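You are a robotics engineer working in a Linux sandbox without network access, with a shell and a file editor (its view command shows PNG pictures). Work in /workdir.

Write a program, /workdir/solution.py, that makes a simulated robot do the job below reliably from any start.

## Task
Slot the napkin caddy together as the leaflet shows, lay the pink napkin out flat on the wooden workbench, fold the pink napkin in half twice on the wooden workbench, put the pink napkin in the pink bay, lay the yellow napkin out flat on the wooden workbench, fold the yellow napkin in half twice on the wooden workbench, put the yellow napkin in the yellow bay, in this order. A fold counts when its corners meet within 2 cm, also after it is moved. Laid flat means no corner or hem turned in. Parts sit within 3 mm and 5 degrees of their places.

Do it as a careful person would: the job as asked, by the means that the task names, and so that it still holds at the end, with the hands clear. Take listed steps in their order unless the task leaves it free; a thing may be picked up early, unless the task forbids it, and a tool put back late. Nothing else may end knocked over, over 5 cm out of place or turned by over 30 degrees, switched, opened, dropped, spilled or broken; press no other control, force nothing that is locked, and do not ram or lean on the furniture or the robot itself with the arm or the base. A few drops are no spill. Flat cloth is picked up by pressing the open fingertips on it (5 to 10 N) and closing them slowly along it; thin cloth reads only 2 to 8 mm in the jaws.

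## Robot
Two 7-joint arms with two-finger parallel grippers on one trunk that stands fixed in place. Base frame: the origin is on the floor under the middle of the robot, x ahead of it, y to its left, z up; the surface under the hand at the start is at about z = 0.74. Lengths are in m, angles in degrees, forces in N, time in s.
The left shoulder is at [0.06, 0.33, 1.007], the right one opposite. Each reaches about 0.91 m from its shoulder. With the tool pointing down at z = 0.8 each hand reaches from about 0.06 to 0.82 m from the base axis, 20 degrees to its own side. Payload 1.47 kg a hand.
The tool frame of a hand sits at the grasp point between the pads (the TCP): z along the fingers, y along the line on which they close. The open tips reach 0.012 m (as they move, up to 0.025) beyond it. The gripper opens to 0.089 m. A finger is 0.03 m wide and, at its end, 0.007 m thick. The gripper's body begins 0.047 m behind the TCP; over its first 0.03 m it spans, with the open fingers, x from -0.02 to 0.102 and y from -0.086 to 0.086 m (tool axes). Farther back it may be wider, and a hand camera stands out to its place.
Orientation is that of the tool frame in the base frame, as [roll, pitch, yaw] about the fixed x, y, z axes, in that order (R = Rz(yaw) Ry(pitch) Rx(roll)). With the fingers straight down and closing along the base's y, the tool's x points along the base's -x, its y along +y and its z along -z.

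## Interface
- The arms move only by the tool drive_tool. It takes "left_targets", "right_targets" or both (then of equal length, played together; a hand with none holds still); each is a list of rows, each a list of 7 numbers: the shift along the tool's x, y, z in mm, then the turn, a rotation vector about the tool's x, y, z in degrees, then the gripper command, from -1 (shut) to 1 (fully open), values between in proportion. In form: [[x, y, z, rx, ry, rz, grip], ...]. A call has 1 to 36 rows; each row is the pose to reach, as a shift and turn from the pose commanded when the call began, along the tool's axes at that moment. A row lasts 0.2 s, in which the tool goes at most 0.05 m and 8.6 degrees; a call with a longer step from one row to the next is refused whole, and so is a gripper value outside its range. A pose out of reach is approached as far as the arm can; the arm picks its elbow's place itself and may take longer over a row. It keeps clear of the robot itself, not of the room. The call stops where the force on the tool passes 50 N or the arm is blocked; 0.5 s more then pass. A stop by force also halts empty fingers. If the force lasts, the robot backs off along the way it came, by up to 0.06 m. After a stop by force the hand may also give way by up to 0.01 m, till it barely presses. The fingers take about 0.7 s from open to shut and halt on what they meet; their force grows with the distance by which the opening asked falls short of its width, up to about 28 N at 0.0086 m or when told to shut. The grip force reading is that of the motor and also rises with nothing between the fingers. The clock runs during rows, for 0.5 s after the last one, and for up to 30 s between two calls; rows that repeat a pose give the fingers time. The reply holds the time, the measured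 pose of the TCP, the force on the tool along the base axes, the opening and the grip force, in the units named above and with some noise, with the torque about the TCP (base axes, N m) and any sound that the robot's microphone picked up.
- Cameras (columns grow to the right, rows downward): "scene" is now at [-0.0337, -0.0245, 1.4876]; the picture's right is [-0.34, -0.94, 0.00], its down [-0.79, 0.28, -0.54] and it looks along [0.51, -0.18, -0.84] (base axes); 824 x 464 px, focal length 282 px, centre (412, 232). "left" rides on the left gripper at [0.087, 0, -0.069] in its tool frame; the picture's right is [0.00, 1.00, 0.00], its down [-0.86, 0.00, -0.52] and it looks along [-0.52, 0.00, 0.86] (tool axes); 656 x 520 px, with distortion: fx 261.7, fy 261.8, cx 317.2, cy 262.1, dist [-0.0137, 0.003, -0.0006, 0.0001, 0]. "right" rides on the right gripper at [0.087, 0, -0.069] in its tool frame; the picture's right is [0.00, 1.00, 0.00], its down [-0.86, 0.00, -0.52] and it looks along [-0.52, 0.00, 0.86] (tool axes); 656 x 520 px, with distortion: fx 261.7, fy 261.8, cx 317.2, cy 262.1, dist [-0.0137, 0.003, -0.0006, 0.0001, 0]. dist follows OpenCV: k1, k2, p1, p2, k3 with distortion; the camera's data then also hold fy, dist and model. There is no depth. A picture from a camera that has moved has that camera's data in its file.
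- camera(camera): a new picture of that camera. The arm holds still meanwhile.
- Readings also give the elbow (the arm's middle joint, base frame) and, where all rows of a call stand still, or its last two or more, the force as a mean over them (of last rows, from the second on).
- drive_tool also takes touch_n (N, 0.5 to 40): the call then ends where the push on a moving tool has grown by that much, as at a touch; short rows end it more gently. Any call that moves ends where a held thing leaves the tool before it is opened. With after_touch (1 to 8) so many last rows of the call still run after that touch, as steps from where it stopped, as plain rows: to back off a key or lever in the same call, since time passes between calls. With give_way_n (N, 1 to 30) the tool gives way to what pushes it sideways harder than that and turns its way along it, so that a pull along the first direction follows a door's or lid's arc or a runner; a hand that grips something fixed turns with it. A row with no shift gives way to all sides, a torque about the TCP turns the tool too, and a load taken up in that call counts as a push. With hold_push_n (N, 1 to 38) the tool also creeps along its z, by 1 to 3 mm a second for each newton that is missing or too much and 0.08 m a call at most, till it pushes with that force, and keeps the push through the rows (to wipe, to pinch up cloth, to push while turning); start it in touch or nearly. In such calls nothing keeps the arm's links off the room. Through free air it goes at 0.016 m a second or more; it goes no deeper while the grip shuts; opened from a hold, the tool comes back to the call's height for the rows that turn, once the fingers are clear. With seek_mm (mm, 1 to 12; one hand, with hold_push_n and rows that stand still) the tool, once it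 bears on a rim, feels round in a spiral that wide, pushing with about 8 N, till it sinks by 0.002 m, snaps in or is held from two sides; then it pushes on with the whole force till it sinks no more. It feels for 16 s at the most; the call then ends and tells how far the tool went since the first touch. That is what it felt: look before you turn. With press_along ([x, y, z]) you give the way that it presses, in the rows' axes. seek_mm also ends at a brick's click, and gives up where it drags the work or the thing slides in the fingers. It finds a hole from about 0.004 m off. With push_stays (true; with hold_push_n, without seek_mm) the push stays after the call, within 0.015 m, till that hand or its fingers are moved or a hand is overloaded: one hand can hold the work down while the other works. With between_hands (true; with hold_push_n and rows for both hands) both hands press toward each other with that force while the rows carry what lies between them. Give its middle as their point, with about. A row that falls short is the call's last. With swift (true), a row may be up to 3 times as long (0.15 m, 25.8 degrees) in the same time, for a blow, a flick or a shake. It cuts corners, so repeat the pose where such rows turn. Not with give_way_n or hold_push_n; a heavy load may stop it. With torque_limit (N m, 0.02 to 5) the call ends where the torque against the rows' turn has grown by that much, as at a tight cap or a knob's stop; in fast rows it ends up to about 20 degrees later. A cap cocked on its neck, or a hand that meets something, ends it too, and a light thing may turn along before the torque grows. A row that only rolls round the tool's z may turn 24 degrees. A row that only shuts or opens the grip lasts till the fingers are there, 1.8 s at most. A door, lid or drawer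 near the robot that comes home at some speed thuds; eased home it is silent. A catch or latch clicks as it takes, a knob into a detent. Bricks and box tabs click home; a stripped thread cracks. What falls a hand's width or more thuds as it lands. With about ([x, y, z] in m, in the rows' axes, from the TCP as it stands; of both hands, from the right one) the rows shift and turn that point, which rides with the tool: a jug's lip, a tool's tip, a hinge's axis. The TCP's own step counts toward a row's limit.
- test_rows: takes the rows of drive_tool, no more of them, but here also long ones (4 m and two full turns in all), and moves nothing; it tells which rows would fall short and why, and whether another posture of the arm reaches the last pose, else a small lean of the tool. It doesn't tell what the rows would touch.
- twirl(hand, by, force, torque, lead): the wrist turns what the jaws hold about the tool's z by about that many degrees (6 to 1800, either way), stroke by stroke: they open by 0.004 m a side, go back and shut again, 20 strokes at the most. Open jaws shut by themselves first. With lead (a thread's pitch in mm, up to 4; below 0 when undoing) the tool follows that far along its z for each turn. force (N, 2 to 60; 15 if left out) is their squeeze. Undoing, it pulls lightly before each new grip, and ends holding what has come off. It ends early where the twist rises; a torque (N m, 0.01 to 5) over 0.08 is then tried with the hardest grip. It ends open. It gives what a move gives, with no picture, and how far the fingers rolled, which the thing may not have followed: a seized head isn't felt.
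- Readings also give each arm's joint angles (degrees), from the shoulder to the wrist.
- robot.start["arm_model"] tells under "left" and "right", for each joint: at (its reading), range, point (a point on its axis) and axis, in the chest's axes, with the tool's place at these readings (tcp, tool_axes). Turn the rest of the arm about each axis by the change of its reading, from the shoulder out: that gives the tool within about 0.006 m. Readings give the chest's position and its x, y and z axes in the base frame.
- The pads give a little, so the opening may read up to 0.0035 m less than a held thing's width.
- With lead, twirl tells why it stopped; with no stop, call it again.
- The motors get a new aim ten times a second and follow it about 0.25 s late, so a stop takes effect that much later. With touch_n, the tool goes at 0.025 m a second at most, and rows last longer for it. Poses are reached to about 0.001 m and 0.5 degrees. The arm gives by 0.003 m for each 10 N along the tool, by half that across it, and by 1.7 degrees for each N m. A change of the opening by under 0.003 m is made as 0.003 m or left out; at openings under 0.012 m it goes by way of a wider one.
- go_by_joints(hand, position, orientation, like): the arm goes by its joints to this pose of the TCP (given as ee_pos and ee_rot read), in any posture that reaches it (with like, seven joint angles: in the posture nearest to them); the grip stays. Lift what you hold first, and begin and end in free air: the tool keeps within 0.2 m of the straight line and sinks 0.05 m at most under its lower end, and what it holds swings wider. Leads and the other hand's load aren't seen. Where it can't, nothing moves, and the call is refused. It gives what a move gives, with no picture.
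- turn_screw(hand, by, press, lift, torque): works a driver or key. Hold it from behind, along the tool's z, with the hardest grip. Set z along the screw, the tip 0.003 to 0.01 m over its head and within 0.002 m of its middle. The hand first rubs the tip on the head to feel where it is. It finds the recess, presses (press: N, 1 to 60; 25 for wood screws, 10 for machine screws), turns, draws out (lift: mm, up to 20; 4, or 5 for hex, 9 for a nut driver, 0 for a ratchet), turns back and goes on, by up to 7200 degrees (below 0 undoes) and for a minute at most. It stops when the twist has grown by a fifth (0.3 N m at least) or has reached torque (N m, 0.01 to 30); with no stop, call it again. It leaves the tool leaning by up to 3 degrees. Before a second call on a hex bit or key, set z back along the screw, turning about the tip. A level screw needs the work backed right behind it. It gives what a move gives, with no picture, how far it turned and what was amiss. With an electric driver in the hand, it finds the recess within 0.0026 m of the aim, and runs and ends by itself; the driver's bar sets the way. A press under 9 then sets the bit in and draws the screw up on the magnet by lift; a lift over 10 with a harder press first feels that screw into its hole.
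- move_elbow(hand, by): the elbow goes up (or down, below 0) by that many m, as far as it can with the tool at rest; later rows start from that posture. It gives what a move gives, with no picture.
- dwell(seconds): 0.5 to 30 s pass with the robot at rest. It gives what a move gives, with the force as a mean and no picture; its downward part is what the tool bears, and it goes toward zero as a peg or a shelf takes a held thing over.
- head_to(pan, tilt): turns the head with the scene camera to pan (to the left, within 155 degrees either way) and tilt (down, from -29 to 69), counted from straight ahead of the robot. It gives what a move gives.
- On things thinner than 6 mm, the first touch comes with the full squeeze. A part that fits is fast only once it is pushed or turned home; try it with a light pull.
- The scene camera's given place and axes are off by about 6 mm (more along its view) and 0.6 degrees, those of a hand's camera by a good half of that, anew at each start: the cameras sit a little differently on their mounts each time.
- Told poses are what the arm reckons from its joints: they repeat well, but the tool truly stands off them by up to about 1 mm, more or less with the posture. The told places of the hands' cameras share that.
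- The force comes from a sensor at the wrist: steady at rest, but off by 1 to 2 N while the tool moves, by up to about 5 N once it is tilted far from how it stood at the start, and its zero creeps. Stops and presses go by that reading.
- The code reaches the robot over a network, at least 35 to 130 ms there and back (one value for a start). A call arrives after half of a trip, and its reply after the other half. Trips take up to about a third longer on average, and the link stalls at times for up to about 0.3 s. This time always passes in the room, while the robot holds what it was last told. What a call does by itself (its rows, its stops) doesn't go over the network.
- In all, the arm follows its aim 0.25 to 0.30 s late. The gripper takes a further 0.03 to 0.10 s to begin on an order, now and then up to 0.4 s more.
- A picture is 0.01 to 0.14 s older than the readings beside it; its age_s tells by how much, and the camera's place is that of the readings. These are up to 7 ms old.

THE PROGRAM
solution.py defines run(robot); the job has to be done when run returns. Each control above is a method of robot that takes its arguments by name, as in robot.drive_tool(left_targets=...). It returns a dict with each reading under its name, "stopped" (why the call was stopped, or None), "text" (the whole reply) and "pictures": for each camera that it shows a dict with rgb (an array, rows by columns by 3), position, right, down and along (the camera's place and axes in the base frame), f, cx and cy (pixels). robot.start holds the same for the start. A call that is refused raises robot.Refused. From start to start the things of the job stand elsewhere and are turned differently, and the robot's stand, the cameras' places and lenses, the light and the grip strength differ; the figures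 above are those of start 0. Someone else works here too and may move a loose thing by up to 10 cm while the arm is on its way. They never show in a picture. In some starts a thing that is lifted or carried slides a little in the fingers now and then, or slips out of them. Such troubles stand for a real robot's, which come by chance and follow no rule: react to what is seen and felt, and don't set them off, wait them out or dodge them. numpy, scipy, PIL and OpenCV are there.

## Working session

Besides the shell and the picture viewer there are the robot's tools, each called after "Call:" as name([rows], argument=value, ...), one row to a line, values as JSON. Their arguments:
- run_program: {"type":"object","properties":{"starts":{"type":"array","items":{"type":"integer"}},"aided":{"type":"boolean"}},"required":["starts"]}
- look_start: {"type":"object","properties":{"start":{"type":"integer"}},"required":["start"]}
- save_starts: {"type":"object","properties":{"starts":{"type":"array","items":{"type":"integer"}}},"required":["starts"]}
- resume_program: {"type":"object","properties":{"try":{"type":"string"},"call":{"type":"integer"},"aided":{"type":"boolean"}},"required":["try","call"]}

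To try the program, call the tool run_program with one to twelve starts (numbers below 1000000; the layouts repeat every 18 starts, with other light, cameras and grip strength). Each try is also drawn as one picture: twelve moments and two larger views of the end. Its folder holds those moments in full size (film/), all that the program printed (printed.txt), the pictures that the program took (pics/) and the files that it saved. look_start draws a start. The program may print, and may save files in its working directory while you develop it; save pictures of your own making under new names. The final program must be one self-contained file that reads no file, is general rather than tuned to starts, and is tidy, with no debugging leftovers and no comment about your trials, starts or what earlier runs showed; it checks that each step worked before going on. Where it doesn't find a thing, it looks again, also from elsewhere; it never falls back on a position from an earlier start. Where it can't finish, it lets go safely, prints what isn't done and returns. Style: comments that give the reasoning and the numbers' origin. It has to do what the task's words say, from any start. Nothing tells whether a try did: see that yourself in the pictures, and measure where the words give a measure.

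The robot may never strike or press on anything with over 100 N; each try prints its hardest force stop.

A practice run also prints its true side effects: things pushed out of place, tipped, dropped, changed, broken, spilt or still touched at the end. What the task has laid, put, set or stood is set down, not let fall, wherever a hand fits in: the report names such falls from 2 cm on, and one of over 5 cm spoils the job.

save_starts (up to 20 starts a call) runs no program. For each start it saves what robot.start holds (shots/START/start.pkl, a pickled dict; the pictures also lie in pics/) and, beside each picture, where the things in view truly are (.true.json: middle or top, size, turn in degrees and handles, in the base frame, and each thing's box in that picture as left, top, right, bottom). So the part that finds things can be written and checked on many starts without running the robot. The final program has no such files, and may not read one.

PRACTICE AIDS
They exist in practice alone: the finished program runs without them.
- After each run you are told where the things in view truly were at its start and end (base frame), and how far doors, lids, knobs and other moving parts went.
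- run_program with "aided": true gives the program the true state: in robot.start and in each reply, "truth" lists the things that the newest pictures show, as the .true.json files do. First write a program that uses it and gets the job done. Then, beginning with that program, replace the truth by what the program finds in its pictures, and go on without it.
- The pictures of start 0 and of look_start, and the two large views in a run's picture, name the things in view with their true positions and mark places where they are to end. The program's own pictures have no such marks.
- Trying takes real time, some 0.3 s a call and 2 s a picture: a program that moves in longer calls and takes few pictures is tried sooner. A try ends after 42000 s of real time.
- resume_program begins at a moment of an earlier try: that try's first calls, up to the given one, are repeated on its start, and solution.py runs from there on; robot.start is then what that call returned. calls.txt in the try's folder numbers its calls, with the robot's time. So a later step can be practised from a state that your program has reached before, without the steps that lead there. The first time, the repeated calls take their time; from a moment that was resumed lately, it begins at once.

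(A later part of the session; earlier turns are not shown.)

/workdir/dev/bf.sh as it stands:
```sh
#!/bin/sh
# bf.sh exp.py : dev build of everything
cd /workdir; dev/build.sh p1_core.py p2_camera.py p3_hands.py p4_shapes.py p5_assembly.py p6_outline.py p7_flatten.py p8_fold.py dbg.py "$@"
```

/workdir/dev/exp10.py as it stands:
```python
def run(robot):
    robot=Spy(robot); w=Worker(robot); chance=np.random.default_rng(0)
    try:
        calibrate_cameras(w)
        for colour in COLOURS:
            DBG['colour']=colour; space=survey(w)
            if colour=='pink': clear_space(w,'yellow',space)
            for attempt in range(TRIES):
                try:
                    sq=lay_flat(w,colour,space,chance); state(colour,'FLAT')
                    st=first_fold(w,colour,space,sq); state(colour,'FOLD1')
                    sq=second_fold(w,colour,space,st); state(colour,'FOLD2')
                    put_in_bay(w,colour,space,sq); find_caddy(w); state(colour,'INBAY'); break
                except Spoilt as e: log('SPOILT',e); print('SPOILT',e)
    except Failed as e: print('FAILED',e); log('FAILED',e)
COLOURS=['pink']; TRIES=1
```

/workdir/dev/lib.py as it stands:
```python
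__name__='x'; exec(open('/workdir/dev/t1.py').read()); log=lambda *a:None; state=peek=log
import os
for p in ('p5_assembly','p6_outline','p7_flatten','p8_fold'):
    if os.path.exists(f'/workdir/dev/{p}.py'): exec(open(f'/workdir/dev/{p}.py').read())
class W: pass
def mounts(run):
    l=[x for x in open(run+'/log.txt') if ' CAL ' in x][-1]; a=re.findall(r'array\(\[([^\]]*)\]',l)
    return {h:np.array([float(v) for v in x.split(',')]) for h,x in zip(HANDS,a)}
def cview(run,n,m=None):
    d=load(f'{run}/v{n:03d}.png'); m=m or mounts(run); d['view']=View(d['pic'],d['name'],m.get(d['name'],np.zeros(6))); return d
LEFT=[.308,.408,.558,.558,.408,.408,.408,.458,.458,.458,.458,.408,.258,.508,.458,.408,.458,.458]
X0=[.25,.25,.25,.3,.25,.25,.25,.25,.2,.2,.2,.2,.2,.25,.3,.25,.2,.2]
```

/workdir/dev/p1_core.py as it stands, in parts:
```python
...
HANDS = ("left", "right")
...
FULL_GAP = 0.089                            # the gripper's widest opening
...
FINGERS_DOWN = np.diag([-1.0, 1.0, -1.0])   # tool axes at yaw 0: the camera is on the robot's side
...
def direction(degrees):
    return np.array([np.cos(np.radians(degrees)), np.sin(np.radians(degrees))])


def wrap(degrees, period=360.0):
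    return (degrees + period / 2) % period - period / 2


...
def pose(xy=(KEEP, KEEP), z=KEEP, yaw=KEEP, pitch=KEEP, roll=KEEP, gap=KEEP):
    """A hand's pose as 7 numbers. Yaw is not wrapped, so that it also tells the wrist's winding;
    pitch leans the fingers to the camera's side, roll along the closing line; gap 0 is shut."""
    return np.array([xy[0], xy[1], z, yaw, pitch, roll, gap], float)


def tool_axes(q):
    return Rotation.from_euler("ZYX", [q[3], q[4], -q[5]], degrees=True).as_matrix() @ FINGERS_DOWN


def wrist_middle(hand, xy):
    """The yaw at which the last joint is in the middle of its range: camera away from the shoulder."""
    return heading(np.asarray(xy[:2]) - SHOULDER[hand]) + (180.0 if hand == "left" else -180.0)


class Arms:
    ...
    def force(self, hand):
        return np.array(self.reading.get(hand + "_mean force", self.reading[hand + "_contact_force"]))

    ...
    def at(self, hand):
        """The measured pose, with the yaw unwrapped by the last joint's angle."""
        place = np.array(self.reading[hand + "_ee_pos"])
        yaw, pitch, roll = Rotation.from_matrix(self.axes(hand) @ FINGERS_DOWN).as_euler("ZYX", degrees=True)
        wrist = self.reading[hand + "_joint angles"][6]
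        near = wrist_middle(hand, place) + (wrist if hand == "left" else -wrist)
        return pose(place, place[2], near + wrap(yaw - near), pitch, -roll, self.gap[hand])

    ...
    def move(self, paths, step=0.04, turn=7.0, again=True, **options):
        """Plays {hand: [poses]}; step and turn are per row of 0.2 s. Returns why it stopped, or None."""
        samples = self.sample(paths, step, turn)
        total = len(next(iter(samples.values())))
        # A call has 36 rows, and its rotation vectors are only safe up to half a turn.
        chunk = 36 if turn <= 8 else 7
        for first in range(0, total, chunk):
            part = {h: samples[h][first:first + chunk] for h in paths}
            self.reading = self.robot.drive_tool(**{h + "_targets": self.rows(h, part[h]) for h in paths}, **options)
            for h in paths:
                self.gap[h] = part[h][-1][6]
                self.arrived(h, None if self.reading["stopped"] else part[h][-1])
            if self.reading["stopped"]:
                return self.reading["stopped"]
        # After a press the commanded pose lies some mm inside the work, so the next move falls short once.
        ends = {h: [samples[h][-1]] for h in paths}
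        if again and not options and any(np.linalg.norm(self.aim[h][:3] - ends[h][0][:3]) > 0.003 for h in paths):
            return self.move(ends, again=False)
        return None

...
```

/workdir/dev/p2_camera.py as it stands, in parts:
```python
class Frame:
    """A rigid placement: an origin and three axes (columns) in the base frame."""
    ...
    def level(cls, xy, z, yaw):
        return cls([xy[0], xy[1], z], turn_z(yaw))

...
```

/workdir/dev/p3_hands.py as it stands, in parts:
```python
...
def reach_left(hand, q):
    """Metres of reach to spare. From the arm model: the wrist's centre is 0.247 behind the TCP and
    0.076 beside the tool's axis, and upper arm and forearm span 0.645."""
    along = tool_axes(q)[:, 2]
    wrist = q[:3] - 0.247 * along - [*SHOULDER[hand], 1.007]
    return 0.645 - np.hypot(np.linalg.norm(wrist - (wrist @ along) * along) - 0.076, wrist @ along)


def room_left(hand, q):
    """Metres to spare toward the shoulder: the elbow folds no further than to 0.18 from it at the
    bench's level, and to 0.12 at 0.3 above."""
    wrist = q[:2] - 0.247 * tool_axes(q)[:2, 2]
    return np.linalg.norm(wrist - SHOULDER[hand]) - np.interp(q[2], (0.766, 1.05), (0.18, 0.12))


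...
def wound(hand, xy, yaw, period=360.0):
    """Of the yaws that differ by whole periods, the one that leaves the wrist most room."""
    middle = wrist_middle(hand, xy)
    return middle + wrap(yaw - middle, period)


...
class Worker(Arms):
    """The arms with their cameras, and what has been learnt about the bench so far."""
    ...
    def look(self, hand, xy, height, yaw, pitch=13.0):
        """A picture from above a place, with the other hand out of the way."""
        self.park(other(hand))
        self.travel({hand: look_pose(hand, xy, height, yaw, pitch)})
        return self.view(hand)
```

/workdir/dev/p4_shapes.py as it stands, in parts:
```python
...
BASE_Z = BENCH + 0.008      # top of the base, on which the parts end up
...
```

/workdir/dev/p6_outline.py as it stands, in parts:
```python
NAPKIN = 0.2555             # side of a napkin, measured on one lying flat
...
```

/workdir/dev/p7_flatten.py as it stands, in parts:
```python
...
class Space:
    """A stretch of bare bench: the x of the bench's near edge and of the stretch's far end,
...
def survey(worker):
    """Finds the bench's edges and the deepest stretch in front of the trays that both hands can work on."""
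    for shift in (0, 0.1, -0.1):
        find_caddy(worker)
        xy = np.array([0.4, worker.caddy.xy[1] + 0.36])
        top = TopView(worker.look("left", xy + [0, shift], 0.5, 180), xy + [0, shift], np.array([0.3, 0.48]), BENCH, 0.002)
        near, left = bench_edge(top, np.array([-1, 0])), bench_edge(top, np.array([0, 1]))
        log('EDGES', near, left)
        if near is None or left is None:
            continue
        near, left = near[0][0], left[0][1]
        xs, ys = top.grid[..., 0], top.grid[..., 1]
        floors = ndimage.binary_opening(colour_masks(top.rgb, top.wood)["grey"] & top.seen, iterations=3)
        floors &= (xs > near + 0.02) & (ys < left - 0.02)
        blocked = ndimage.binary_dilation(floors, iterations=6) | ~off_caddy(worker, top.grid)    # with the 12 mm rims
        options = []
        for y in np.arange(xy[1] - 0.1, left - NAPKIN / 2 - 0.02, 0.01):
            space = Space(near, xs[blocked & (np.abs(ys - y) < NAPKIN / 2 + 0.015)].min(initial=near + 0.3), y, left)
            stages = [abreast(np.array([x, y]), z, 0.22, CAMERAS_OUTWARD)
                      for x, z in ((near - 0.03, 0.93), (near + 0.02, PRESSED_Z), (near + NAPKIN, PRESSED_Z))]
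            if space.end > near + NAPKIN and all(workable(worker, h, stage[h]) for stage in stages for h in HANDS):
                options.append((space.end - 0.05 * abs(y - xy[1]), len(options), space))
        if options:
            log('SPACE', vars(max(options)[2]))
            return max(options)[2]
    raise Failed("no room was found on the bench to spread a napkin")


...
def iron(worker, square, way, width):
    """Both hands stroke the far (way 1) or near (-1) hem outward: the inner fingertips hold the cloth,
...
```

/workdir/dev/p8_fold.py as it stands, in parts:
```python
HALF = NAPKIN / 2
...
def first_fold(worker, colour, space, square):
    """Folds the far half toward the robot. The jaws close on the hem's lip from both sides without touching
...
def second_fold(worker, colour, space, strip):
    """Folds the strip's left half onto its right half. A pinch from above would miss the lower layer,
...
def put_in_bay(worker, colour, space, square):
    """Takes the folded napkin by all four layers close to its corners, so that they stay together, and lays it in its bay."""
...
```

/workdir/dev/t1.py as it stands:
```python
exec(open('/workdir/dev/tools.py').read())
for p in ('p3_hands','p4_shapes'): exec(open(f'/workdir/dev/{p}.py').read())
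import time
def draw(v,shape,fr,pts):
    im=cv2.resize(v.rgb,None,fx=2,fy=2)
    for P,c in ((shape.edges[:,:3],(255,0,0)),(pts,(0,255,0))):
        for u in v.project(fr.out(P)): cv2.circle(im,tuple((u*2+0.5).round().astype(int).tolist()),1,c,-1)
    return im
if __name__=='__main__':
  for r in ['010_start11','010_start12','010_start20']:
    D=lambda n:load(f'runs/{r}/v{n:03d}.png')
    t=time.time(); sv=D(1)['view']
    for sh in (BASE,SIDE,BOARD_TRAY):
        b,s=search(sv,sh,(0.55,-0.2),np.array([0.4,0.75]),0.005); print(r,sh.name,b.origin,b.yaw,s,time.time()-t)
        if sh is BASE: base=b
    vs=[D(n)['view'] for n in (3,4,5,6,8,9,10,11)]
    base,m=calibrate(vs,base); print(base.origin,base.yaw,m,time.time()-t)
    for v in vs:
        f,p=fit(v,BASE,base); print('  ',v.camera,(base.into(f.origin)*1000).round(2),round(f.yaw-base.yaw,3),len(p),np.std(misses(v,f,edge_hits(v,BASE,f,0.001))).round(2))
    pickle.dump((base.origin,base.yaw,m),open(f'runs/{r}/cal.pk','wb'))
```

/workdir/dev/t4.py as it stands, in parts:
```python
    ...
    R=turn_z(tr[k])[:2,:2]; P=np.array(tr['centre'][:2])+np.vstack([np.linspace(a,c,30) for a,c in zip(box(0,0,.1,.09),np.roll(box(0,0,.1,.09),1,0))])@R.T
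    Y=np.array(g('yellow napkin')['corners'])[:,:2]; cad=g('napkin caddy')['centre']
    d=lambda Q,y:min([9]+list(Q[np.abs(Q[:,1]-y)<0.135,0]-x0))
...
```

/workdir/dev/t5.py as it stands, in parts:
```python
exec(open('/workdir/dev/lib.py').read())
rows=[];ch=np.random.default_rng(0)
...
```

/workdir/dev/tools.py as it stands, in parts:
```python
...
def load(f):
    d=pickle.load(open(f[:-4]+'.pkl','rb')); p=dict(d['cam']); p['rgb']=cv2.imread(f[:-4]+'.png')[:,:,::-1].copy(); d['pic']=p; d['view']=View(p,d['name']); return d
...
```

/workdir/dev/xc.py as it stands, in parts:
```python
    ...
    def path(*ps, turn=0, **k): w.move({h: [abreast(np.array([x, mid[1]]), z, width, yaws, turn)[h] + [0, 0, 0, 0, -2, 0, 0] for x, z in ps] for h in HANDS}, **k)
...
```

```bash
cd /workdir/dev; cat > mock.py <<'E'
exec(open('/workdir/dev/lib.py').read())
if os.path.exists('/workdir/dev/p9_run.py'): exec(open('/workdir/dev/p9_run.py').read())
class Refused(Exception): pass
class Mock:
    Refused=Refused
    def __init__(s):
        s.q={'left':pose((0.3,0.4),1.0,180,0,0,0.089),'right':pose((0.3,-0.4),1.0,-180,0,0,0.089)}; s.start=s.read(); s.worst={}; s.tag=''
    def read(s):
        r={'stopped':None}
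        for h,q in s.q.items():
            w=q[3]-wrist_middle(h,q)
            r.update({h+'_ee_pos':q[:3].tolist(),h+'_ee_rot':Rotation.from_matrix(tool_axes(q)).as_euler('xyz',degrees=True).tolist(),h+'_opening':max(q[6],0.002),h+'_contact_force':[0,0,0],h+'_joint angles':[0]*6+[w if h=='left' else -w]})
        return r
    def note(s,h,q):
        for k,v in (('reach',reach_left(h,q)),('room',room_left(h,q)),('wrist',168-abs(q[3]-wrist_middle(h,q)))):
            if v<s.worst.get((s.tag,h,k),(0,))[0]: s.worst[s.tag,h,k]=(round(v,3),q.round(3))
    def drive_tool(s,**k):
        for h in HANDS:
            rows=k.get(h+'_targets')
            if rows is None: continue
            assert 1<=len(rows)<=36
            q0=s.q[h].copy(); A=tool_axes(q0); P,Rp=q0[:3],A; q=q0
            for r in rows:
                p=q0[:3]+A@np.array(r[:3])/1000; R=A@Rotation.from_rotvec(r[3:6],degrees=True).as_matrix()
                assert np.linalg.norm(p-P)<=0.0501 and np.degrees(Rotation.from_matrix(Rp.T@R).magnitude())<=8.6,(r,s.tag)
                P,Rp=p,R; y,pi,ro=Rotation.from_matrix(R@FINGERS_DOWN).as_euler('ZYX',degrees=True)
                q=pose(p,p[2],q[3]+wrap(y-q[3]),pi,-ro,(r[6]+1)/2*FULL_GAP); s.note(h,q)
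            s.q[h]=q
        return s.read()
    def go_by_joints(s,hand,position,orientation,like):
        y,pi,ro=Rotation.from_matrix(Rotation.from_euler('xyz',orientation,degrees=True).as_matrix()@FINGERS_DOWN).as_euler('ZYX',degrees=True)
        near=wrist_middle(hand,position)+(like[6] if hand=='left' else -like[6])
        s.q[hand]=pose(position,position[2],near+wrap(y-near),pi,-ro,s.q[hand][6]); s.note(hand,s.q[hand]); return s.read()
    def dwell(s,seconds): return s.read()
class Rc:
    def __init__(s,m,size,yaw=0): s.middle=np.array(m,float); s.size=np.array(size,float); s.yaw=yaw; s.ahead=direction(yaw); s.left=direction(yaw+90); s.top=None
    def fits(s,*a): return True
if __name__=='x':
  import json
  RealRect=Rectangle
  for n in range(18):
    T=json.load(open(glob.glob(f'shots/{n}/**/*scene*.true.json',recursive=True)[0])); T=T if isinstance(T,list) else T.get('things',T); c=[t for t in T if t['name']=='napkin caddy'][0]
    r=Mock(); w=Worker(r); w.view=lambda cam:None; cyaw=[v for k,v in c.items() if 'turn' in k or 'yaw' in k][0]+90; w.caddy=Frame.level(c['centre'][:2],BASE_Z,cyaw)
    sp=Space(X0[n],X0[n]+0.3,w.caddy.xy[1]+0.37,LEFT[n]); size=[[HALF,NAPKIN]]
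    def see_napkin(worker,colour,space,height=0.4):
        xy=worker.last_seen[colour]; worker.look('left',xy,height,wound('left',xy,180)); return Rc(xy,size[0])
    Rectangle=lambda o,y:o; bench_edge=lambda *a:None; base_in=lambda *a:None
    for col in ('pink','yellow'):
        w.last_seen[col]=sp.middle; sq=Rc(sp.middle,[NAPKIN]*2); size[0]=[HALF,NAPKIN]
        r.tag='iron'; ok=[iron(w,sq,*a) for a in ((1,0.22),(1,0.115),(-1,0.22))]
        r.tag='f1'; w.last_seen[col]=sp.middle-[0.064,0]; st=first_fold(w,col,sp,sq)
        r.tag='f2'; sq=second_fold(w,col,sp,st); size[0]=[HALF,HALF]; sq.size=np.array([HALF,HALF])
        r.tag='bay'+col; put_in_bay(w,col,sp,sq)
    print(n,round(cyaw),ok,r.worst)
E
cd ..; python3 dev/mock.py 2>&1 | cut -c1-600
```

```text
0 0 [True, True, True] {('baypink', 'right', 'wrist'): (np.float64(-9.375), array([   0.389,   -0.345,    0.786, -360.   ,    0.   ,   16.   ,    0.   ])), ('iron', 'right', 'wrist'): (np.float64(-9.375), array([   0.389,   -0.345,    0.905, -360.   ,    0.   ,   16.   ,    0.028]))}
1 0 [True, True, True] {('baypink', 'right', 'wrist'): (np.float64(-12.85), array([  0.389,  -0.335,   0.88 ,   0.   ,   0.   , -16.   ,   0.028])), ('iron', 'right', 'wrist'): (np.float64(-12.85), array([  0.389,  -0.335,   0.93 ,   0.   ,   0.   , -16.   ,   0.028]))}
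2 0 [True, True, True] {}
3 0 [True, True, True] {}
4 -2 [True, True, True] {('baypink', 'right', 'wrist'): (np.float64(-5.193), array([  0.453,  -0.297,   0.786,  -2.   ,   0.   , -16.   ,   0.   ])), ('iron', 'right', 'wrist'): (np.float64(-5.193), array([  0.453,  -0.297,   0.905,  -2.   ,   0.   , -16.   ,   0.028]))}
5 0 [True, True, True] {('baypink', 'right', 'wrist'): (np.float64(-12.85), array([  0.389,  -0.335,   0.88 ,   0.   ,   0.   , -16.   ,   0.028])), ('iron', 'right', 'wrist'): (np.float64(-12.85), array([  0.389,  -0.335,   0.93 ,   0.   ,   0.   , -16.   ,   0.028]))}
6 0 [True, True, True] {('baypink', 'right', 'wrist'): (np.float64(-12.85), array([  0.389,  -0.335,   0.88 ,   0.   ,   0.   , -16.   ,   0.028])), ('iron', 'right', 'wrist'): (np.float64(-12.85), array([  0.389,  -0.335,   0.93 ,   0.   ,   0.   , -16.   ,   0.028]))}
7 0 [True, True, True] {('baypink', 'right', 'wrist'): (np.float64(-4.205), array([  0.389,  -0.285,   0.786,   0.   ,   0.   , -16.   ,   0.   ])), ('iron', 'right', 'wrist'): (np.float64(-4.205), array([  0.389,  -0.285,   0.905,   0.   ,   0.   , -16.   ,   0.028]))}
8 -5 [True, True, True] {}
9 2 [True, True, True] {('baypink', 'right', 'wrist'): (np.float64(-6.505), array([  0.472,  -0.276,   0.786,   2.   ,   0.   , -16.   ,   0.   ])), ('iron', 'right', 'wrist'): (np.float64(-6.505), array([  0.472,  -0.276,   0.905,   2.   ,   0.   , -16.   ,   0.028]))}
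10 0 [True, True, True] {('baypink', 'right', 'wrist'): (np.float64(-2.832), array([  0.339,  -0.285,   0.786,   0.   ,   0.   , -16.   ,   0.   ])), ('iron', 'right', 'wrist'): (np.float64(-2.832), array([  0.339,  -0.285,   0.905,   0.   ,   0.   , -16.   ,   0.028]))}
11 183 [True, True, True] {('bayyellow', 'right', 'wrist'): (np.float64(-16.155), array([  0.318,  -0.335,   0.786,   3.   ,   0.   , -16.   ,   0.   ]))}
12 -12 [True, True, True] {('baypink', 'right', 'wrist'): (np.float64(-19.52), array([   0.376,   -0.355,    0.88 , -372.   ,    0.   ,   16.   ,    0.028])), ('iron', 'right', 'wrist'): (np.float64(-19.52), array([   0.376,   -0.355,    0.93 , -372.   ,    0.   ,   16.   ,    0.028]))}
13 0 [True, True, True] {}
14 0 [True, True, True] {('baypink', 'right', 'wrist'): (np.float64(-5.221), array([  0.44 ,  -0.285,   0.88 ,   0.   ,   0.   , -16.   ,   0.028])), ('iron', 'right', 'wrist'): (np.float64(-5.221), array([  0.44 ,  -0.285,   0.93 ,   0.   ,   0.   , -16.   ,   0.028]))}
15 0 [True, True, True] {('baypink', 'right', 'wrist'): (np.float64(-12.85), array([  0.389,  -0.335,   0.88 ,   0.   ,   0.   , -16.   ,   0.028])), ('iron', 'right', 'wrist'): (np.float64(-12.85), array([  0.389,  -0.335,   0.93 ,   0.   ,   0.   , -16.   ,   0.028]))}
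16 0 [True, True, True] {('baypink', 'right', 'wrist'): (np.float64(-2.832), array([  0.339,  -0.285,   0.786,   0.   ,   0.   , -16.   ,   0.   ])), ('iron', 'right', 'wrist'): (np.float64(-2.832), array([  0.339,  -0.285,   0.905,   0.   ,   0.   , -16.   ,   0.028]))}
17 0 [True, True, True] {('baypink', 'right', 'wrist'): (np.float64(-2.832), array([  0.339,  -0.285,   0.786,   0.   ,   0.   , -16.   ,   0.   ])), ('iron', 'right', 'wrist'): (np.float64(-2.832), array([  0.339,  -0.285,   0.905,   0.   ,   0.   , -16.   ,   0.028]))}
```

```bash
cd /workdir; dev/bf.sh exp10.py
```

```text
(no output)
```

Call:
run_program(starts=[73,74,75,77,80,83,84,86], aided=true)

```text
start 73: the program ran to its end; ended at 676 s after 348 calls; force stops 0; side effects: none; picture: runs/048_start73/film.png
truly, at the start (base frame, m): caddy side middle [0.487, -0.492, 0.762], turned -94.0 degrees; caddy side middle [0.49, -0.442, 0.762], turned 86.0 degrees; caddy end board middle [0.581, -0.057, 0.776], turned -91.0 degrees; caddy end board middle [0.641, -0.058, 0.776], turned -91.0 degrees; caddy divider middle [0.701, -0.06, 0.796], turned -91.0 degrees; pink napkin middle [0.404, 0.218, 0.755], its own corners [[0.386, 0.216, 0.741], [0.377, 0.146, 0.746], [0.484, 0.205, 0.741], [0.42, 0.342, 0.741]], 36% lying open; wooden workbench top [0.648, -0.36, 0.74], turned -90.0 degrees; pink bay top [0.389, -0.29, 0.748], turned -90.0 degrees; yellow napkin middle [0.616, 0.237, 0.751], its own corners [[0.705, 0.324, 0.758], [0.649, 0.292, 0.741], [0.525, 0.172, 0.741], [0.525, 0.289, 0.741]], 35% lying open; yellow bay top [0.556, -0.29, 0.748], turned -90.0 degrees; napkin caddy middle [0.473, -0.29, 0.756], turned -90.0 degrees; board tray middle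 [0.641, -0.058, 0.751], turned -91.0 degrees; narrow tray middle [0.488, -0.467, 0.747], turned -94.0 degrees
truly, at the end (base frame, m): caddy side middle [0.487, -0.492, 0.762], turned -94.0 degrees; caddy side middle [0.49, -0.442, 0.762], turned 86.0 degrees; caddy end board middle [0.59, -0.056, 0.776], turned -92.0 degrees; caddy end board middle [0.65, -0.058, 0.776], turned -92.0 degrees; caddy divider middle [0.714, -0.061, 0.796], turned -92.0 degrees; pink napkin middle [0.412, 0.061, 0.744], its own corners [[0.305, -0.081, 0.744], [0.274, 0.168, 0.741], [0.526, 0.199, 0.741], [0.536, -0.047, 0.771]], 97% lying open; wooden workbench top [0.648, -0.36, 0.74], turned -90.0 degrees; pink bay top [0.389, -0.29, 0.748], turned -90.0 degrees; yellow napkin middle [0.457, -0.018, 0.745], its own corners [[0.329, 0.006, 0.741], [0.494, -0.054, 0.745], [0.525, -0.128, 0.741], [0.332, 0.024, 0.741]], 39% lying open; yellow bay top [0.556, -0.29, 0.748], turned -90.0 degrees; narrow tray middle [0.488, -0.467, 0.747], turned -94.0 degrees; board tray middle [0.65, -0.058, 0.751], turned -92.0 degrees; napkin caddy middle [0.473, -0.29, 0.756], turned -90.0 degrees
SPOILT the first fold of the pink napkin is uneven

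start 74: the program ran to its end; ended at 375 s after 196 calls; force stops 0; side effects: none; picture: runs/048_start74/film.png
truly, at the start (base frame, m): caddy side middle [0.497, -0.35, 0.762], turned -92.0 degrees; caddy side middle [0.498, -0.3, 0.762], turned 88.0 degrees; caddy end board middle [0.596, 0.091, 0.776], turned -96.0 degrees; caddy end board middle [0.655, 0.085, 0.776], turned -96.0 degrees; caddy divider middle [0.715, 0.079, 0.796], turned -96.0 degrees; pink napkin middle [0.417, 0.412, 0.76], its own corners [[0.404, 0.396, 0.748], [0.34, 0.343, 0.742], [0.463, 0.373, 0.741], [0.469, 0.506, 0.741]], 25% lying open; wooden workbench top [0.648, -0.21, 0.74], turned -90.0 degrees; pink bay top [0.39, -0.14, 0.748], turned -90.0 degrees; yellow napkin middle [0.631, 0.355, 0.757], its own corners [[0.664, 0.46, 0.754], [0.644, 0.395, 0.741], [0.56, 0.294, 0.741], [0.672, 0.395, 0.759]], 21% lying open; yellow bay top [0.557, -0.14, 0.748], turned -90.0 degrees; napkin caddy middle [0.473, -0.14, 0.756], turned -90.0 degrees; narrow tray middle [0.498, -0.325, 0.747], turned -92.0 degrees; board tray middle [0.655, 0.085, 0.751], turned -96.0 degrees
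truly, at the end (base frame, m): caddy side middle [0.497, -0.35, 0.762], turned -92.0 degrees; caddy side middle [0.498, -0.3, 0.762], turned 88.0 degrees; caddy end board middle [0.596, 0.091, 0.776], turned -96.0 degrees; caddy end board middle [0.655, 0.085, 0.776], turned -96.0 degrees; caddy divider middle [0.715, 0.079, 0.796], turned -96.0 degrees; pink napkin middle [0.389, -0.142, 0.751], its own corners [[0.449, -0.204, 0.749], [0.451, -0.205, 0.749], [0.451, -0.202, 0.754], [0.432, -0.191, 0.752]], 26% lying open; wooden workbench top [0.648, -0.21, 0.74], turned -90.0 degrees; pink bay top [0.389, -0.14, 0.748], turned -90.0 degrees; yellow napkin middle [0.631, 0.355, 0.757], its own corners [[0.664, 0.46, 0.754], [0.644, 0.395, 0.741], [0.56, 0.294, 0.741], [0.672, 0.395, 0.759]], 21% lying open; yellow bay top [0.556, -0.14, 0.748], turned -90.0 degrees; napkin caddy middle [0.473, -0.14, 0.756], turned -90.0 degrees; narrow tray middle [0.498, -0.325, 0.747], turned -92.0 degrees; board tray middle [0.655, 0.085, 0.751], turned -96.0 degrees

start 75: the program ran to its end; ended at 335 s after 184 calls; force stops 0; side effects: none; picture: runs/048_start75/film.png
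truly, at the start (base frame, m): caddy side middle [0.553, -0.348, 0.762], turned -88.0 degrees; caddy side middle [0.551, -0.298, 0.762], turned 92.0 degrees; caddy end board middle [0.615, 0.111, 0.776], turned -90.0 degrees; caddy end board middle [0.675, 0.111, 0.776], turned -90.0 degrees; caddy divider middle [0.735, 0.111, 0.796], turned -90.0 degrees; pink napkin middle [0.47, 0.436, 0.76], its own corners [[0.451, 0.489, 0.741], [0.429, 0.393, 0.74], [0.532, 0.409, 0.741], [0.48, 0.537, 0.741]], 24% lying open; wooden workbench top [0.698, -0.21, 0.74], turned -90.0 degrees; pink bay top [0.439, -0.14, 0.748], turned -90.0 degrees; yellow napkin middle [0.668, 0.355, 0.759], its own corners [[0.716, 0.447, 0.756], [0.672, 0.395, 0.741], [0.582, 0.295, 0.741], [0.718, 0.369, 0.773]], 21% lying open; yellow bay top [0.606, -0.14, 0.748], turned -90.0 degrees; napkin caddy middle [0.523, -0.14, 0.756], turned -90.0 degrees; narrow tray middle [0.552, -0.323, 0.747], turned -88.0 degrees; board tray middle [0.675, 0.111, 0.751], turned -90.0 degrees
truly, at the end (base frame, m): caddy side middle [0.553, -0.348, 0.762], turned -88.0 degrees; caddy side middle [0.551, -0.298, 0.762], turned 92.0 degrees; caddy end board middle [0.622, 0.109, 0.776], turned -89.0 degrees; caddy end board middle [0.679, 0.109, 0.776], turned -89.0 degrees; caddy divider middle [0.744, 0.11, 0.796], turned -89.0 degrees; pink napkin middle [0.454, 0.219, 0.742], its own corners [[0.578, 0.349, 0.75], [0.574, 0.093, 0.753], [0.344, 0.101, 0.758], [0.328, 0.34, 0.742]], 94% lying open; wooden workbench top [0.698, -0.21, 0.74], turned -90.0 degrees; pink bay top [0.439, -0.14, 0.748], turned -90.0 degrees; yellow napkin middle [0.668, 0.355, 0.759], its own corners [[0.716, 0.447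, 0.756], [0.672, 0.395, 0.741], [0.582, 0.295, 0.741], [0.718, 0.369, 0.773]], 21% lying open; yellow bay top [0.606, -0.14, 0.748], turned -90.0 degrees; board tray middle [0.679, 0.11, 0.751], turned -89.0 degrees; napkin caddy middle [0.523, -0.14, 0.756], turned -90.0 degrees; narrow tray middle [0.552, -0.323, 0.747], turned -88.0 degrees
SPOILT the first fold of the pink napkin is uneven

start 77: the program ran to its end; ended at 194 s after 121 calls; force stops 0; side effects: none; picture: runs/048_start77/film.png
truly, at the start (base frame, m): caddy side middle [0.486, -0.5, 0.762], turned -88.0 degrees; caddy side middle [0.485, -0.45, 0.762], turned 92.0 degrees; caddy end board middle [0.557, -0.025, 0.776], turned -93.0 degrees; caddy end board middle [0.617, -0.027, 0.776], turned -93.0 degrees; caddy divider middle [0.677, -0.03, 0.796], turned -93.0 degrees; pink napkin middle [0.395, 0.307, 0.758], its own corners [[0.366, 0.32, 0.741], [0.319, 0.258, 0.742], [0.416, 0.245, 0.741], [0.452, 0.415, 0.741]], 30% lying open; wooden workbench top [0.648, -0.36, 0.74], turned -90.0 degrees; pink bay top [0.389, -0.29, 0.748], turned -90.0 degrees; yellow napkin middle [0.672, 0.199, 0.758], its own corners [[0.726, 0.293, 0.757], [0.684, 0.239, 0.74], [0.576, 0.145, 0.741], [0.718, 0.195, 0.762]], 23% lying open; yellow bay top [0.556, -0.29, 0.748], turned -90.0 degrees; napkin caddy middle [0.473, -0.29, 0.756], turned -90.0 degrees; board tray middle [0.617, -0.027, 0.751], turned -93.0 degrees; narrow tray middle [0.486, -0.475, 0.747], turned -88.0 degrees
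truly, at the end (base frame, m): caddy side middle [0.486, -0.5, 0.762], turned -88.0 degrees; caddy side middle [0.485, -0.45, 0.762], turned 92.0 degrees; caddy end board middle [0.557, -0.025, 0.776], turned -93.0 degrees; caddy end board middle [0.617, -0.027, 0.776], turned -93.0 degrees; caddy divider middle [0.677, -0.03, 0.796], turned -93.0 degrees; pink napkin middle [0.395, 0.307, 0.758], its own corners [[0.366, 0.32, 0.741], [0.319, 0.258, 0.742], [0.416, 0.245, 0.741], [0.452, 0.415, 0.741]], 30% lying open; wooden workbench top [0.648, -0.36, 0.74], turned -90.0 degrees; pink bay top [0.389, -0.29, 0.748], turned -90.0 degrees; yellow napkin middle [0.672, 0.199, 0.758], its own corners [[0.726, 0.293, 0.757], [0.684, 0.239, 0.74], [0.576, 0.145, 0.741], [0.718, 0.195, 0.762]], 23% lying open; yellow bay top [0.556, -0.29, 0.748], turned -90.0 degrees; napkin caddy middle [0.473, -0.29, 0.756], turned -90.0 degrees; board tray middle [0.617, -0.027, 0.751], turned -93.0 degrees; narrow tray middle [0.486, -0.475, 0.747], turned -88.0 degrees; leaflet middle [0.864, -0.022, 0.873], turned -90.0 degrees
FAILED the hand cameras could not be calibrated

start 80: the program ran to its end; ended at 112 s after 71 calls; force stops 0; side effects: none; picture: runs/048_start80/film.png
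truly, at the start (base frame, m): caddy side middle [0.443, -0.466, 0.762], turned -78.0 degrees; caddy side middle [0.433, -0.417, 0.762], turned 102.0 degrees; caddy end board middle [0.518, 0.023, 0.776], turned -87.0 degrees; caddy end board middle [0.578, 0.026, 0.776], turned -87.0 degrees; caddy divider middle [0.638, 0.029, 0.796], turned -87.0 degrees; pink napkin middle [0.339, 0.346, 0.754], its own corners [[0.312, 0.355, 0.741], [0.309, 0.287, 0.741], [0.407, 0.301, 0.741], [0.34, 0.477, 0.731]], 35% lying open; wooden workbench top [0.598, -0.31, 0.74], turned -90.0 degrees; pink bay top [0.315, -0.21, 0.748], turned -95.0 degrees; yellow napkin middle [0.577, 0.254, 0.753], its own corners [[0.659, 0.335, 0.749], [0.598, 0.313, 0.741], [0.474, 0.14, 0.742], [0.606, 0.238, 0.751]], 26% lying open; yellow bay top [0.481, -0.224, 0.748], turned -95.0 degrees; napkin caddy middle [0.398, -0.217, 0.756], turned -95.0 degrees; board tray middle [0.578, 0.026, 0.751], turned -87.0 degrees; leaflet middle [0.82, -0.124, 0.873], turned -93.0 degrees; narrow tray middle [0.438, -0.442, 0.747], turned -78.0 degrees
truly, at the end (base frame, m): caddy side middle [0.443, -0.466, 0.762], turned -78.0 degrees; caddy side middle [0.433, -0.417, 0.762], turned 102.0 degrees; caddy end board middle [0.518, 0.023, 0.776], turned -87.0 degrees; caddy end board middle [0.578, 0.026, 0.776], turned -87.0 degrees; caddy divider middle [0.638, 0.029, 0.796], turned -87.0 degrees; pink napkin middle [0.339, 0.346, 0.754], its own corners [[0.312, 0.355, 0.741], [0.309, 0.287, 0.741], [0.407, 0.301, 0.741], [0.34, 0.477, 0.731]], 35% lying open; wooden workbench top [0.598, -0.31, 0.74], turned -90.0 degrees; pink bay top [0.315, -0.21, 0.748], turned -95.0 degrees; yellow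 napkin middle [0.577, 0.254, 0.753], its own corners [[0.659, 0.335, 0.749], [0.598, 0.313, 0.741], [0.474, 0.14, 0.742], [0.606, 0.238, 0.751]], 26% lying open; yellow bay top [0.481, -0.224, 0.748], turned -95.0 degrees; narrow tray middle [0.438, -0.442, 0.747], turned -78.0 degrees; napkin caddy middle [0.398, -0.217, 0.756], turned -95.0 degrees
FAILED no room was found on the bench to spread a napkin

start 83: the program ran to its end; ended at 442 s after 237 calls; force stops 0; side effects: none; picture: runs/048_start83/film.png
truly, at the start (base frame, m): caddy side middle [0.468, -0.49, 0.762], turned -90.0 degrees; caddy side middle [0.468, -0.44, 0.762], turned 90.0 degrees; caddy end board middle [0.571, -0.029, 0.776], turned -89.0 degrees; caddy end board middle [0.631, -0.028, 0.776], turned -89.0 degrees; caddy divider middle [0.691, -0.028, 0.796], turned -89.0 degrees; pink napkin middle [0.283, 0.268, 0.763], its own corners [[0.307, 0.266, 0.751], [0.271, 0.194, 0.745], [0.341, 0.222, 0.741], [0.336, 0.329, 0.741]], 21% lying open; wooden workbench top [0.598, -0.36, 0.74], turned -90.0 degrees; pink bay top [0.482, -0.282, 0.748], turned 93.0 degrees; yellow napkin middle [0.485, 0.229, 0.752], its own corners [[0.556, 0.327, 0.752], [0.521, 0.268, 0.741], [0.389, 0.121, 0.741], [0.485, 0.282, 0.756]], 30% lying open; yellow bay top [0.316, -0.29, 0.748], turned 93.0 degrees; napkin caddy middle [0.399, -0.286, 0.756], turned 93.0 degrees; board tray middle [0.631, -0.028, 0.751], turned -89.0 degrees; narrow tray middle [0.468, -0.465, 0.747], turned -90.0 degrees
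truly, at the end (base frame, m): caddy side middle [0.468, -0.49, 0.762], turned -90.0 degrees; caddy side middle [0.468, -0.44, 0.762], turned 90.0 degrees; caddy end board middle [0.571, -0.029, 0.776], turned -89.0 degrees; caddy end board middle [0.631, -0.028, 0.776], turned -89.0 degrees; caddy divider middle [0.691, -0.028, 0.796], turned -89.0 degrees; pink napkin middle [0.353, 0.073, 0.742], its own corners [[0.472, 0.205, 0.752], [0.225, 0.189, 0.748], [0.229, -0.053, 0.753], [0.483, -0.049, 0.745]], 99% lying open; wooden workbench top [0.598, -0.36, 0.74], turned -90.0 degrees; pink bay top [0.482, -0.282, 0.748], turned 93.0 degrees; yellow bay top [0.316, -0.29, 0.748], turned 93.0 degrees; narrow tray middle [0.468, -0.465, 0.747], turned -90.0 degrees; napkin caddy middle [0.399, -0.286, 0.756], turned 93.0 degrees; board tray middle [0.631, -0.028, 0.751], turned -89.0 degrees
SPOILT the first fold of the pink napkin is uneven

start 84: the program ran to its end; ended at 514 s after 271 calls; force stops 1, the hardest at 50 N; side effects: none; picture: runs/048_start84/film.png
truly, at the start (base frame, m): caddy side middle [0.412, -0.651, 0.762], turned -91.0 degrees; caddy side middle [0.414, -0.601, 0.762], turned 89.0 degrees; caddy end board middle [0.543, -0.17, 0.776], turned -90.0 degrees; caddy end board middle [0.603, -0.17, 0.776], turned -90.0 degrees; caddy divider middle [0.663, -0.17, 0.796], turned -90.0 degrees; pink napkin middle [0.377, 0.083, 0.758], its own corners [[0.348, 0.072, 0.741], [0.3, 0.033, 0.742], [0.385, 0.015, 0.741], [0.453, 0.19, 0.742]], 31% lying open; wooden workbench top [0.598, -0.51, 0.74], turned -90.0 degrees; pink bay top [0.366, -0.399, 0.748], turned -102.0 degrees; yellow napkin middle [0.571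, 0.121, 0.756], its own corners [[0.608, 0.228, 0.753], [0.58, 0.17, 0.741], [0.482, 0.016, 0.741], [0.56, 0.151, 0.777]], 22% lying open; yellow bay top [0.53, -0.433, 0.748], turned -102.0 degrees; napkin caddy middle [0.448, -0.416, 0.756], turned -102.0 degrees; board tray middle [0.603, -0.17, 0.751], turned -90.0 degrees; narrow tray middle [0.413, -0.626, 0.747], turned -91.0 degrees
truly, at the end (base frame, m): caddy side middle [0.412, -0.651, 0.762], turned -91.0 degrees; caddy side middle [0.414, -0.601, 0.762], turned 89.0 degrees; caddy end board middle [0.549, -0.17, 0.776], turned -91.0 degrees; caddy end board middle [0.609, -0.171, 0.776], turned -91.0 degrees; caddy divider middle [0.669, -0.173, 0.796], turned -91.0 degrees; pink napkin middle [0.361, -0.398, 0.751], its own corners [[0.428, -0.359, 0.761], [0.432, -0.351, 0.754], [0.435, -0.351, 0.752], [0.43, -0.349, 0.752]], 27% lying open; wooden workbench top [0.598, -0.51, 0.74], turned -90.0 degrees; pink bay top [0.366, -0.399, 0.748], turned -102.0 degrees; yellow napkin middle [0.579, 0.119, 0.756], its own corners [[0.603, 0.23, 0.755], [0.58, 0.17, 0.741], [0.524, -0.005, 0.741], [0.56, 0.147, 0.775]], 21% lying open; yellow bay top [0.53, -0.433, 0.748], turned -102.0 degrees; napkin caddy middle [0.448, -0.416, 0.756], turned -102.0 degrees; board tray middle [0.61, -0.171, 0.751], turned -92.0 degrees; narrow tray middle [0.413, -0.626, 0.747], turned -91.0 degrees; leaflet middle [0.813, -0.243, 0.873], turned -89.0 degrees

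start 86: the program ran to its end; ended at 750 s after 406 calls; force stops 0; side effects: none; picture: runs/048_start86/film.png
truly, at the start (base frame, m): caddy side middle [0.517, -0.445, 0.762], turned -89.0 degrees; caddy side middle [0.517, -0.395, 0.762], turned 91.0 degrees; caddy end board middle [0.648, 0.022, 0.776], turned -103.0 degrees; caddy end board middle [0.706, 0.008, 0.776], turned -103.0 degrees; caddy divider middle [0.765, -0.005, 0.796], turned -103.0 degrees; pink napkin middle [0.451, 0.324, 0.758], its own corners [[0.44, 0.317, 0.744], [0.382, 0.256, 0.751], [0.488, 0.257, 0.741], [0.531, 0.432, 0.741]], 36% lying open; wooden workbench top [0.698, -0.31, 0.74], turned -90.0 degrees; pink bay top [0.439, -0.24, 0.748], turned -90.0 degrees; yellow napkin middle [0.725, 0.288, 0.755], its own corners [[0.774, 0.382, 0.755], [0.74, 0.326, 0.741], [0.639, 0.191, 0.741], [0.768, 0.342, 0.785]], 25% lying open; yellow bay top [0.606, -0.24, 0.748], turned -90.0 degrees; napkin caddy middle [0.523, -0.24, 0.756], turned -90.0 degrees; narrow tray middle [0.517, -0.42, 0.747], turned -89.0 degrees
truly, at the end (base frame, m): caddy side middle [0.517, -0.445, 0.762], turned -89.0 degrees; caddy side middle [0.517, -0.395, 0.762], turned 91.0 degrees; caddy end board middle [0.665, 0.019, 0.776], turned -106.0 degrees; caddy end board middle [0.723, 0.003, 0.776], turned -106.0 degrees; caddy divider middle [0.78, -0.014, 0.796], turned -106.0 degrees; pink napkin middle [0.447, 0.129, 0.742], its own corners [[0.331, 0.265, 0.741], [0.571, 0.243, 0.749], [0.567, 0.012, 0.755], [0.336, 0.032, 0.753]], 92% lying open; wooden workbench top [0.698, -0.31, 0.74], turned -90.0 degrees; pink bay top [0.439, -0.24, 0.748], turned -90.0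 degrees; yellow napkin middle [0.725, 0.288, 0.755], its own corners [[0.774, 0.382, 0.755], [0.74, 0.326, 0.741], [0.639, 0.191, 0.741], [0.768, 0.342, 0.785]], 25% lying open; yellow bay top [0.606, -0.24, 0.748], turned -90.0 degrees; board tray middle [0.723, 0.003, 0.751], turned -106.0 degrees; napkin caddy middle [0.523, -0.24, 0.756], turned -90.0 degrees; leaflet middle [0.961, -0.055, 0.873], turned -88.0 degrees
FAILED the pink napkin could not be laid flat
```

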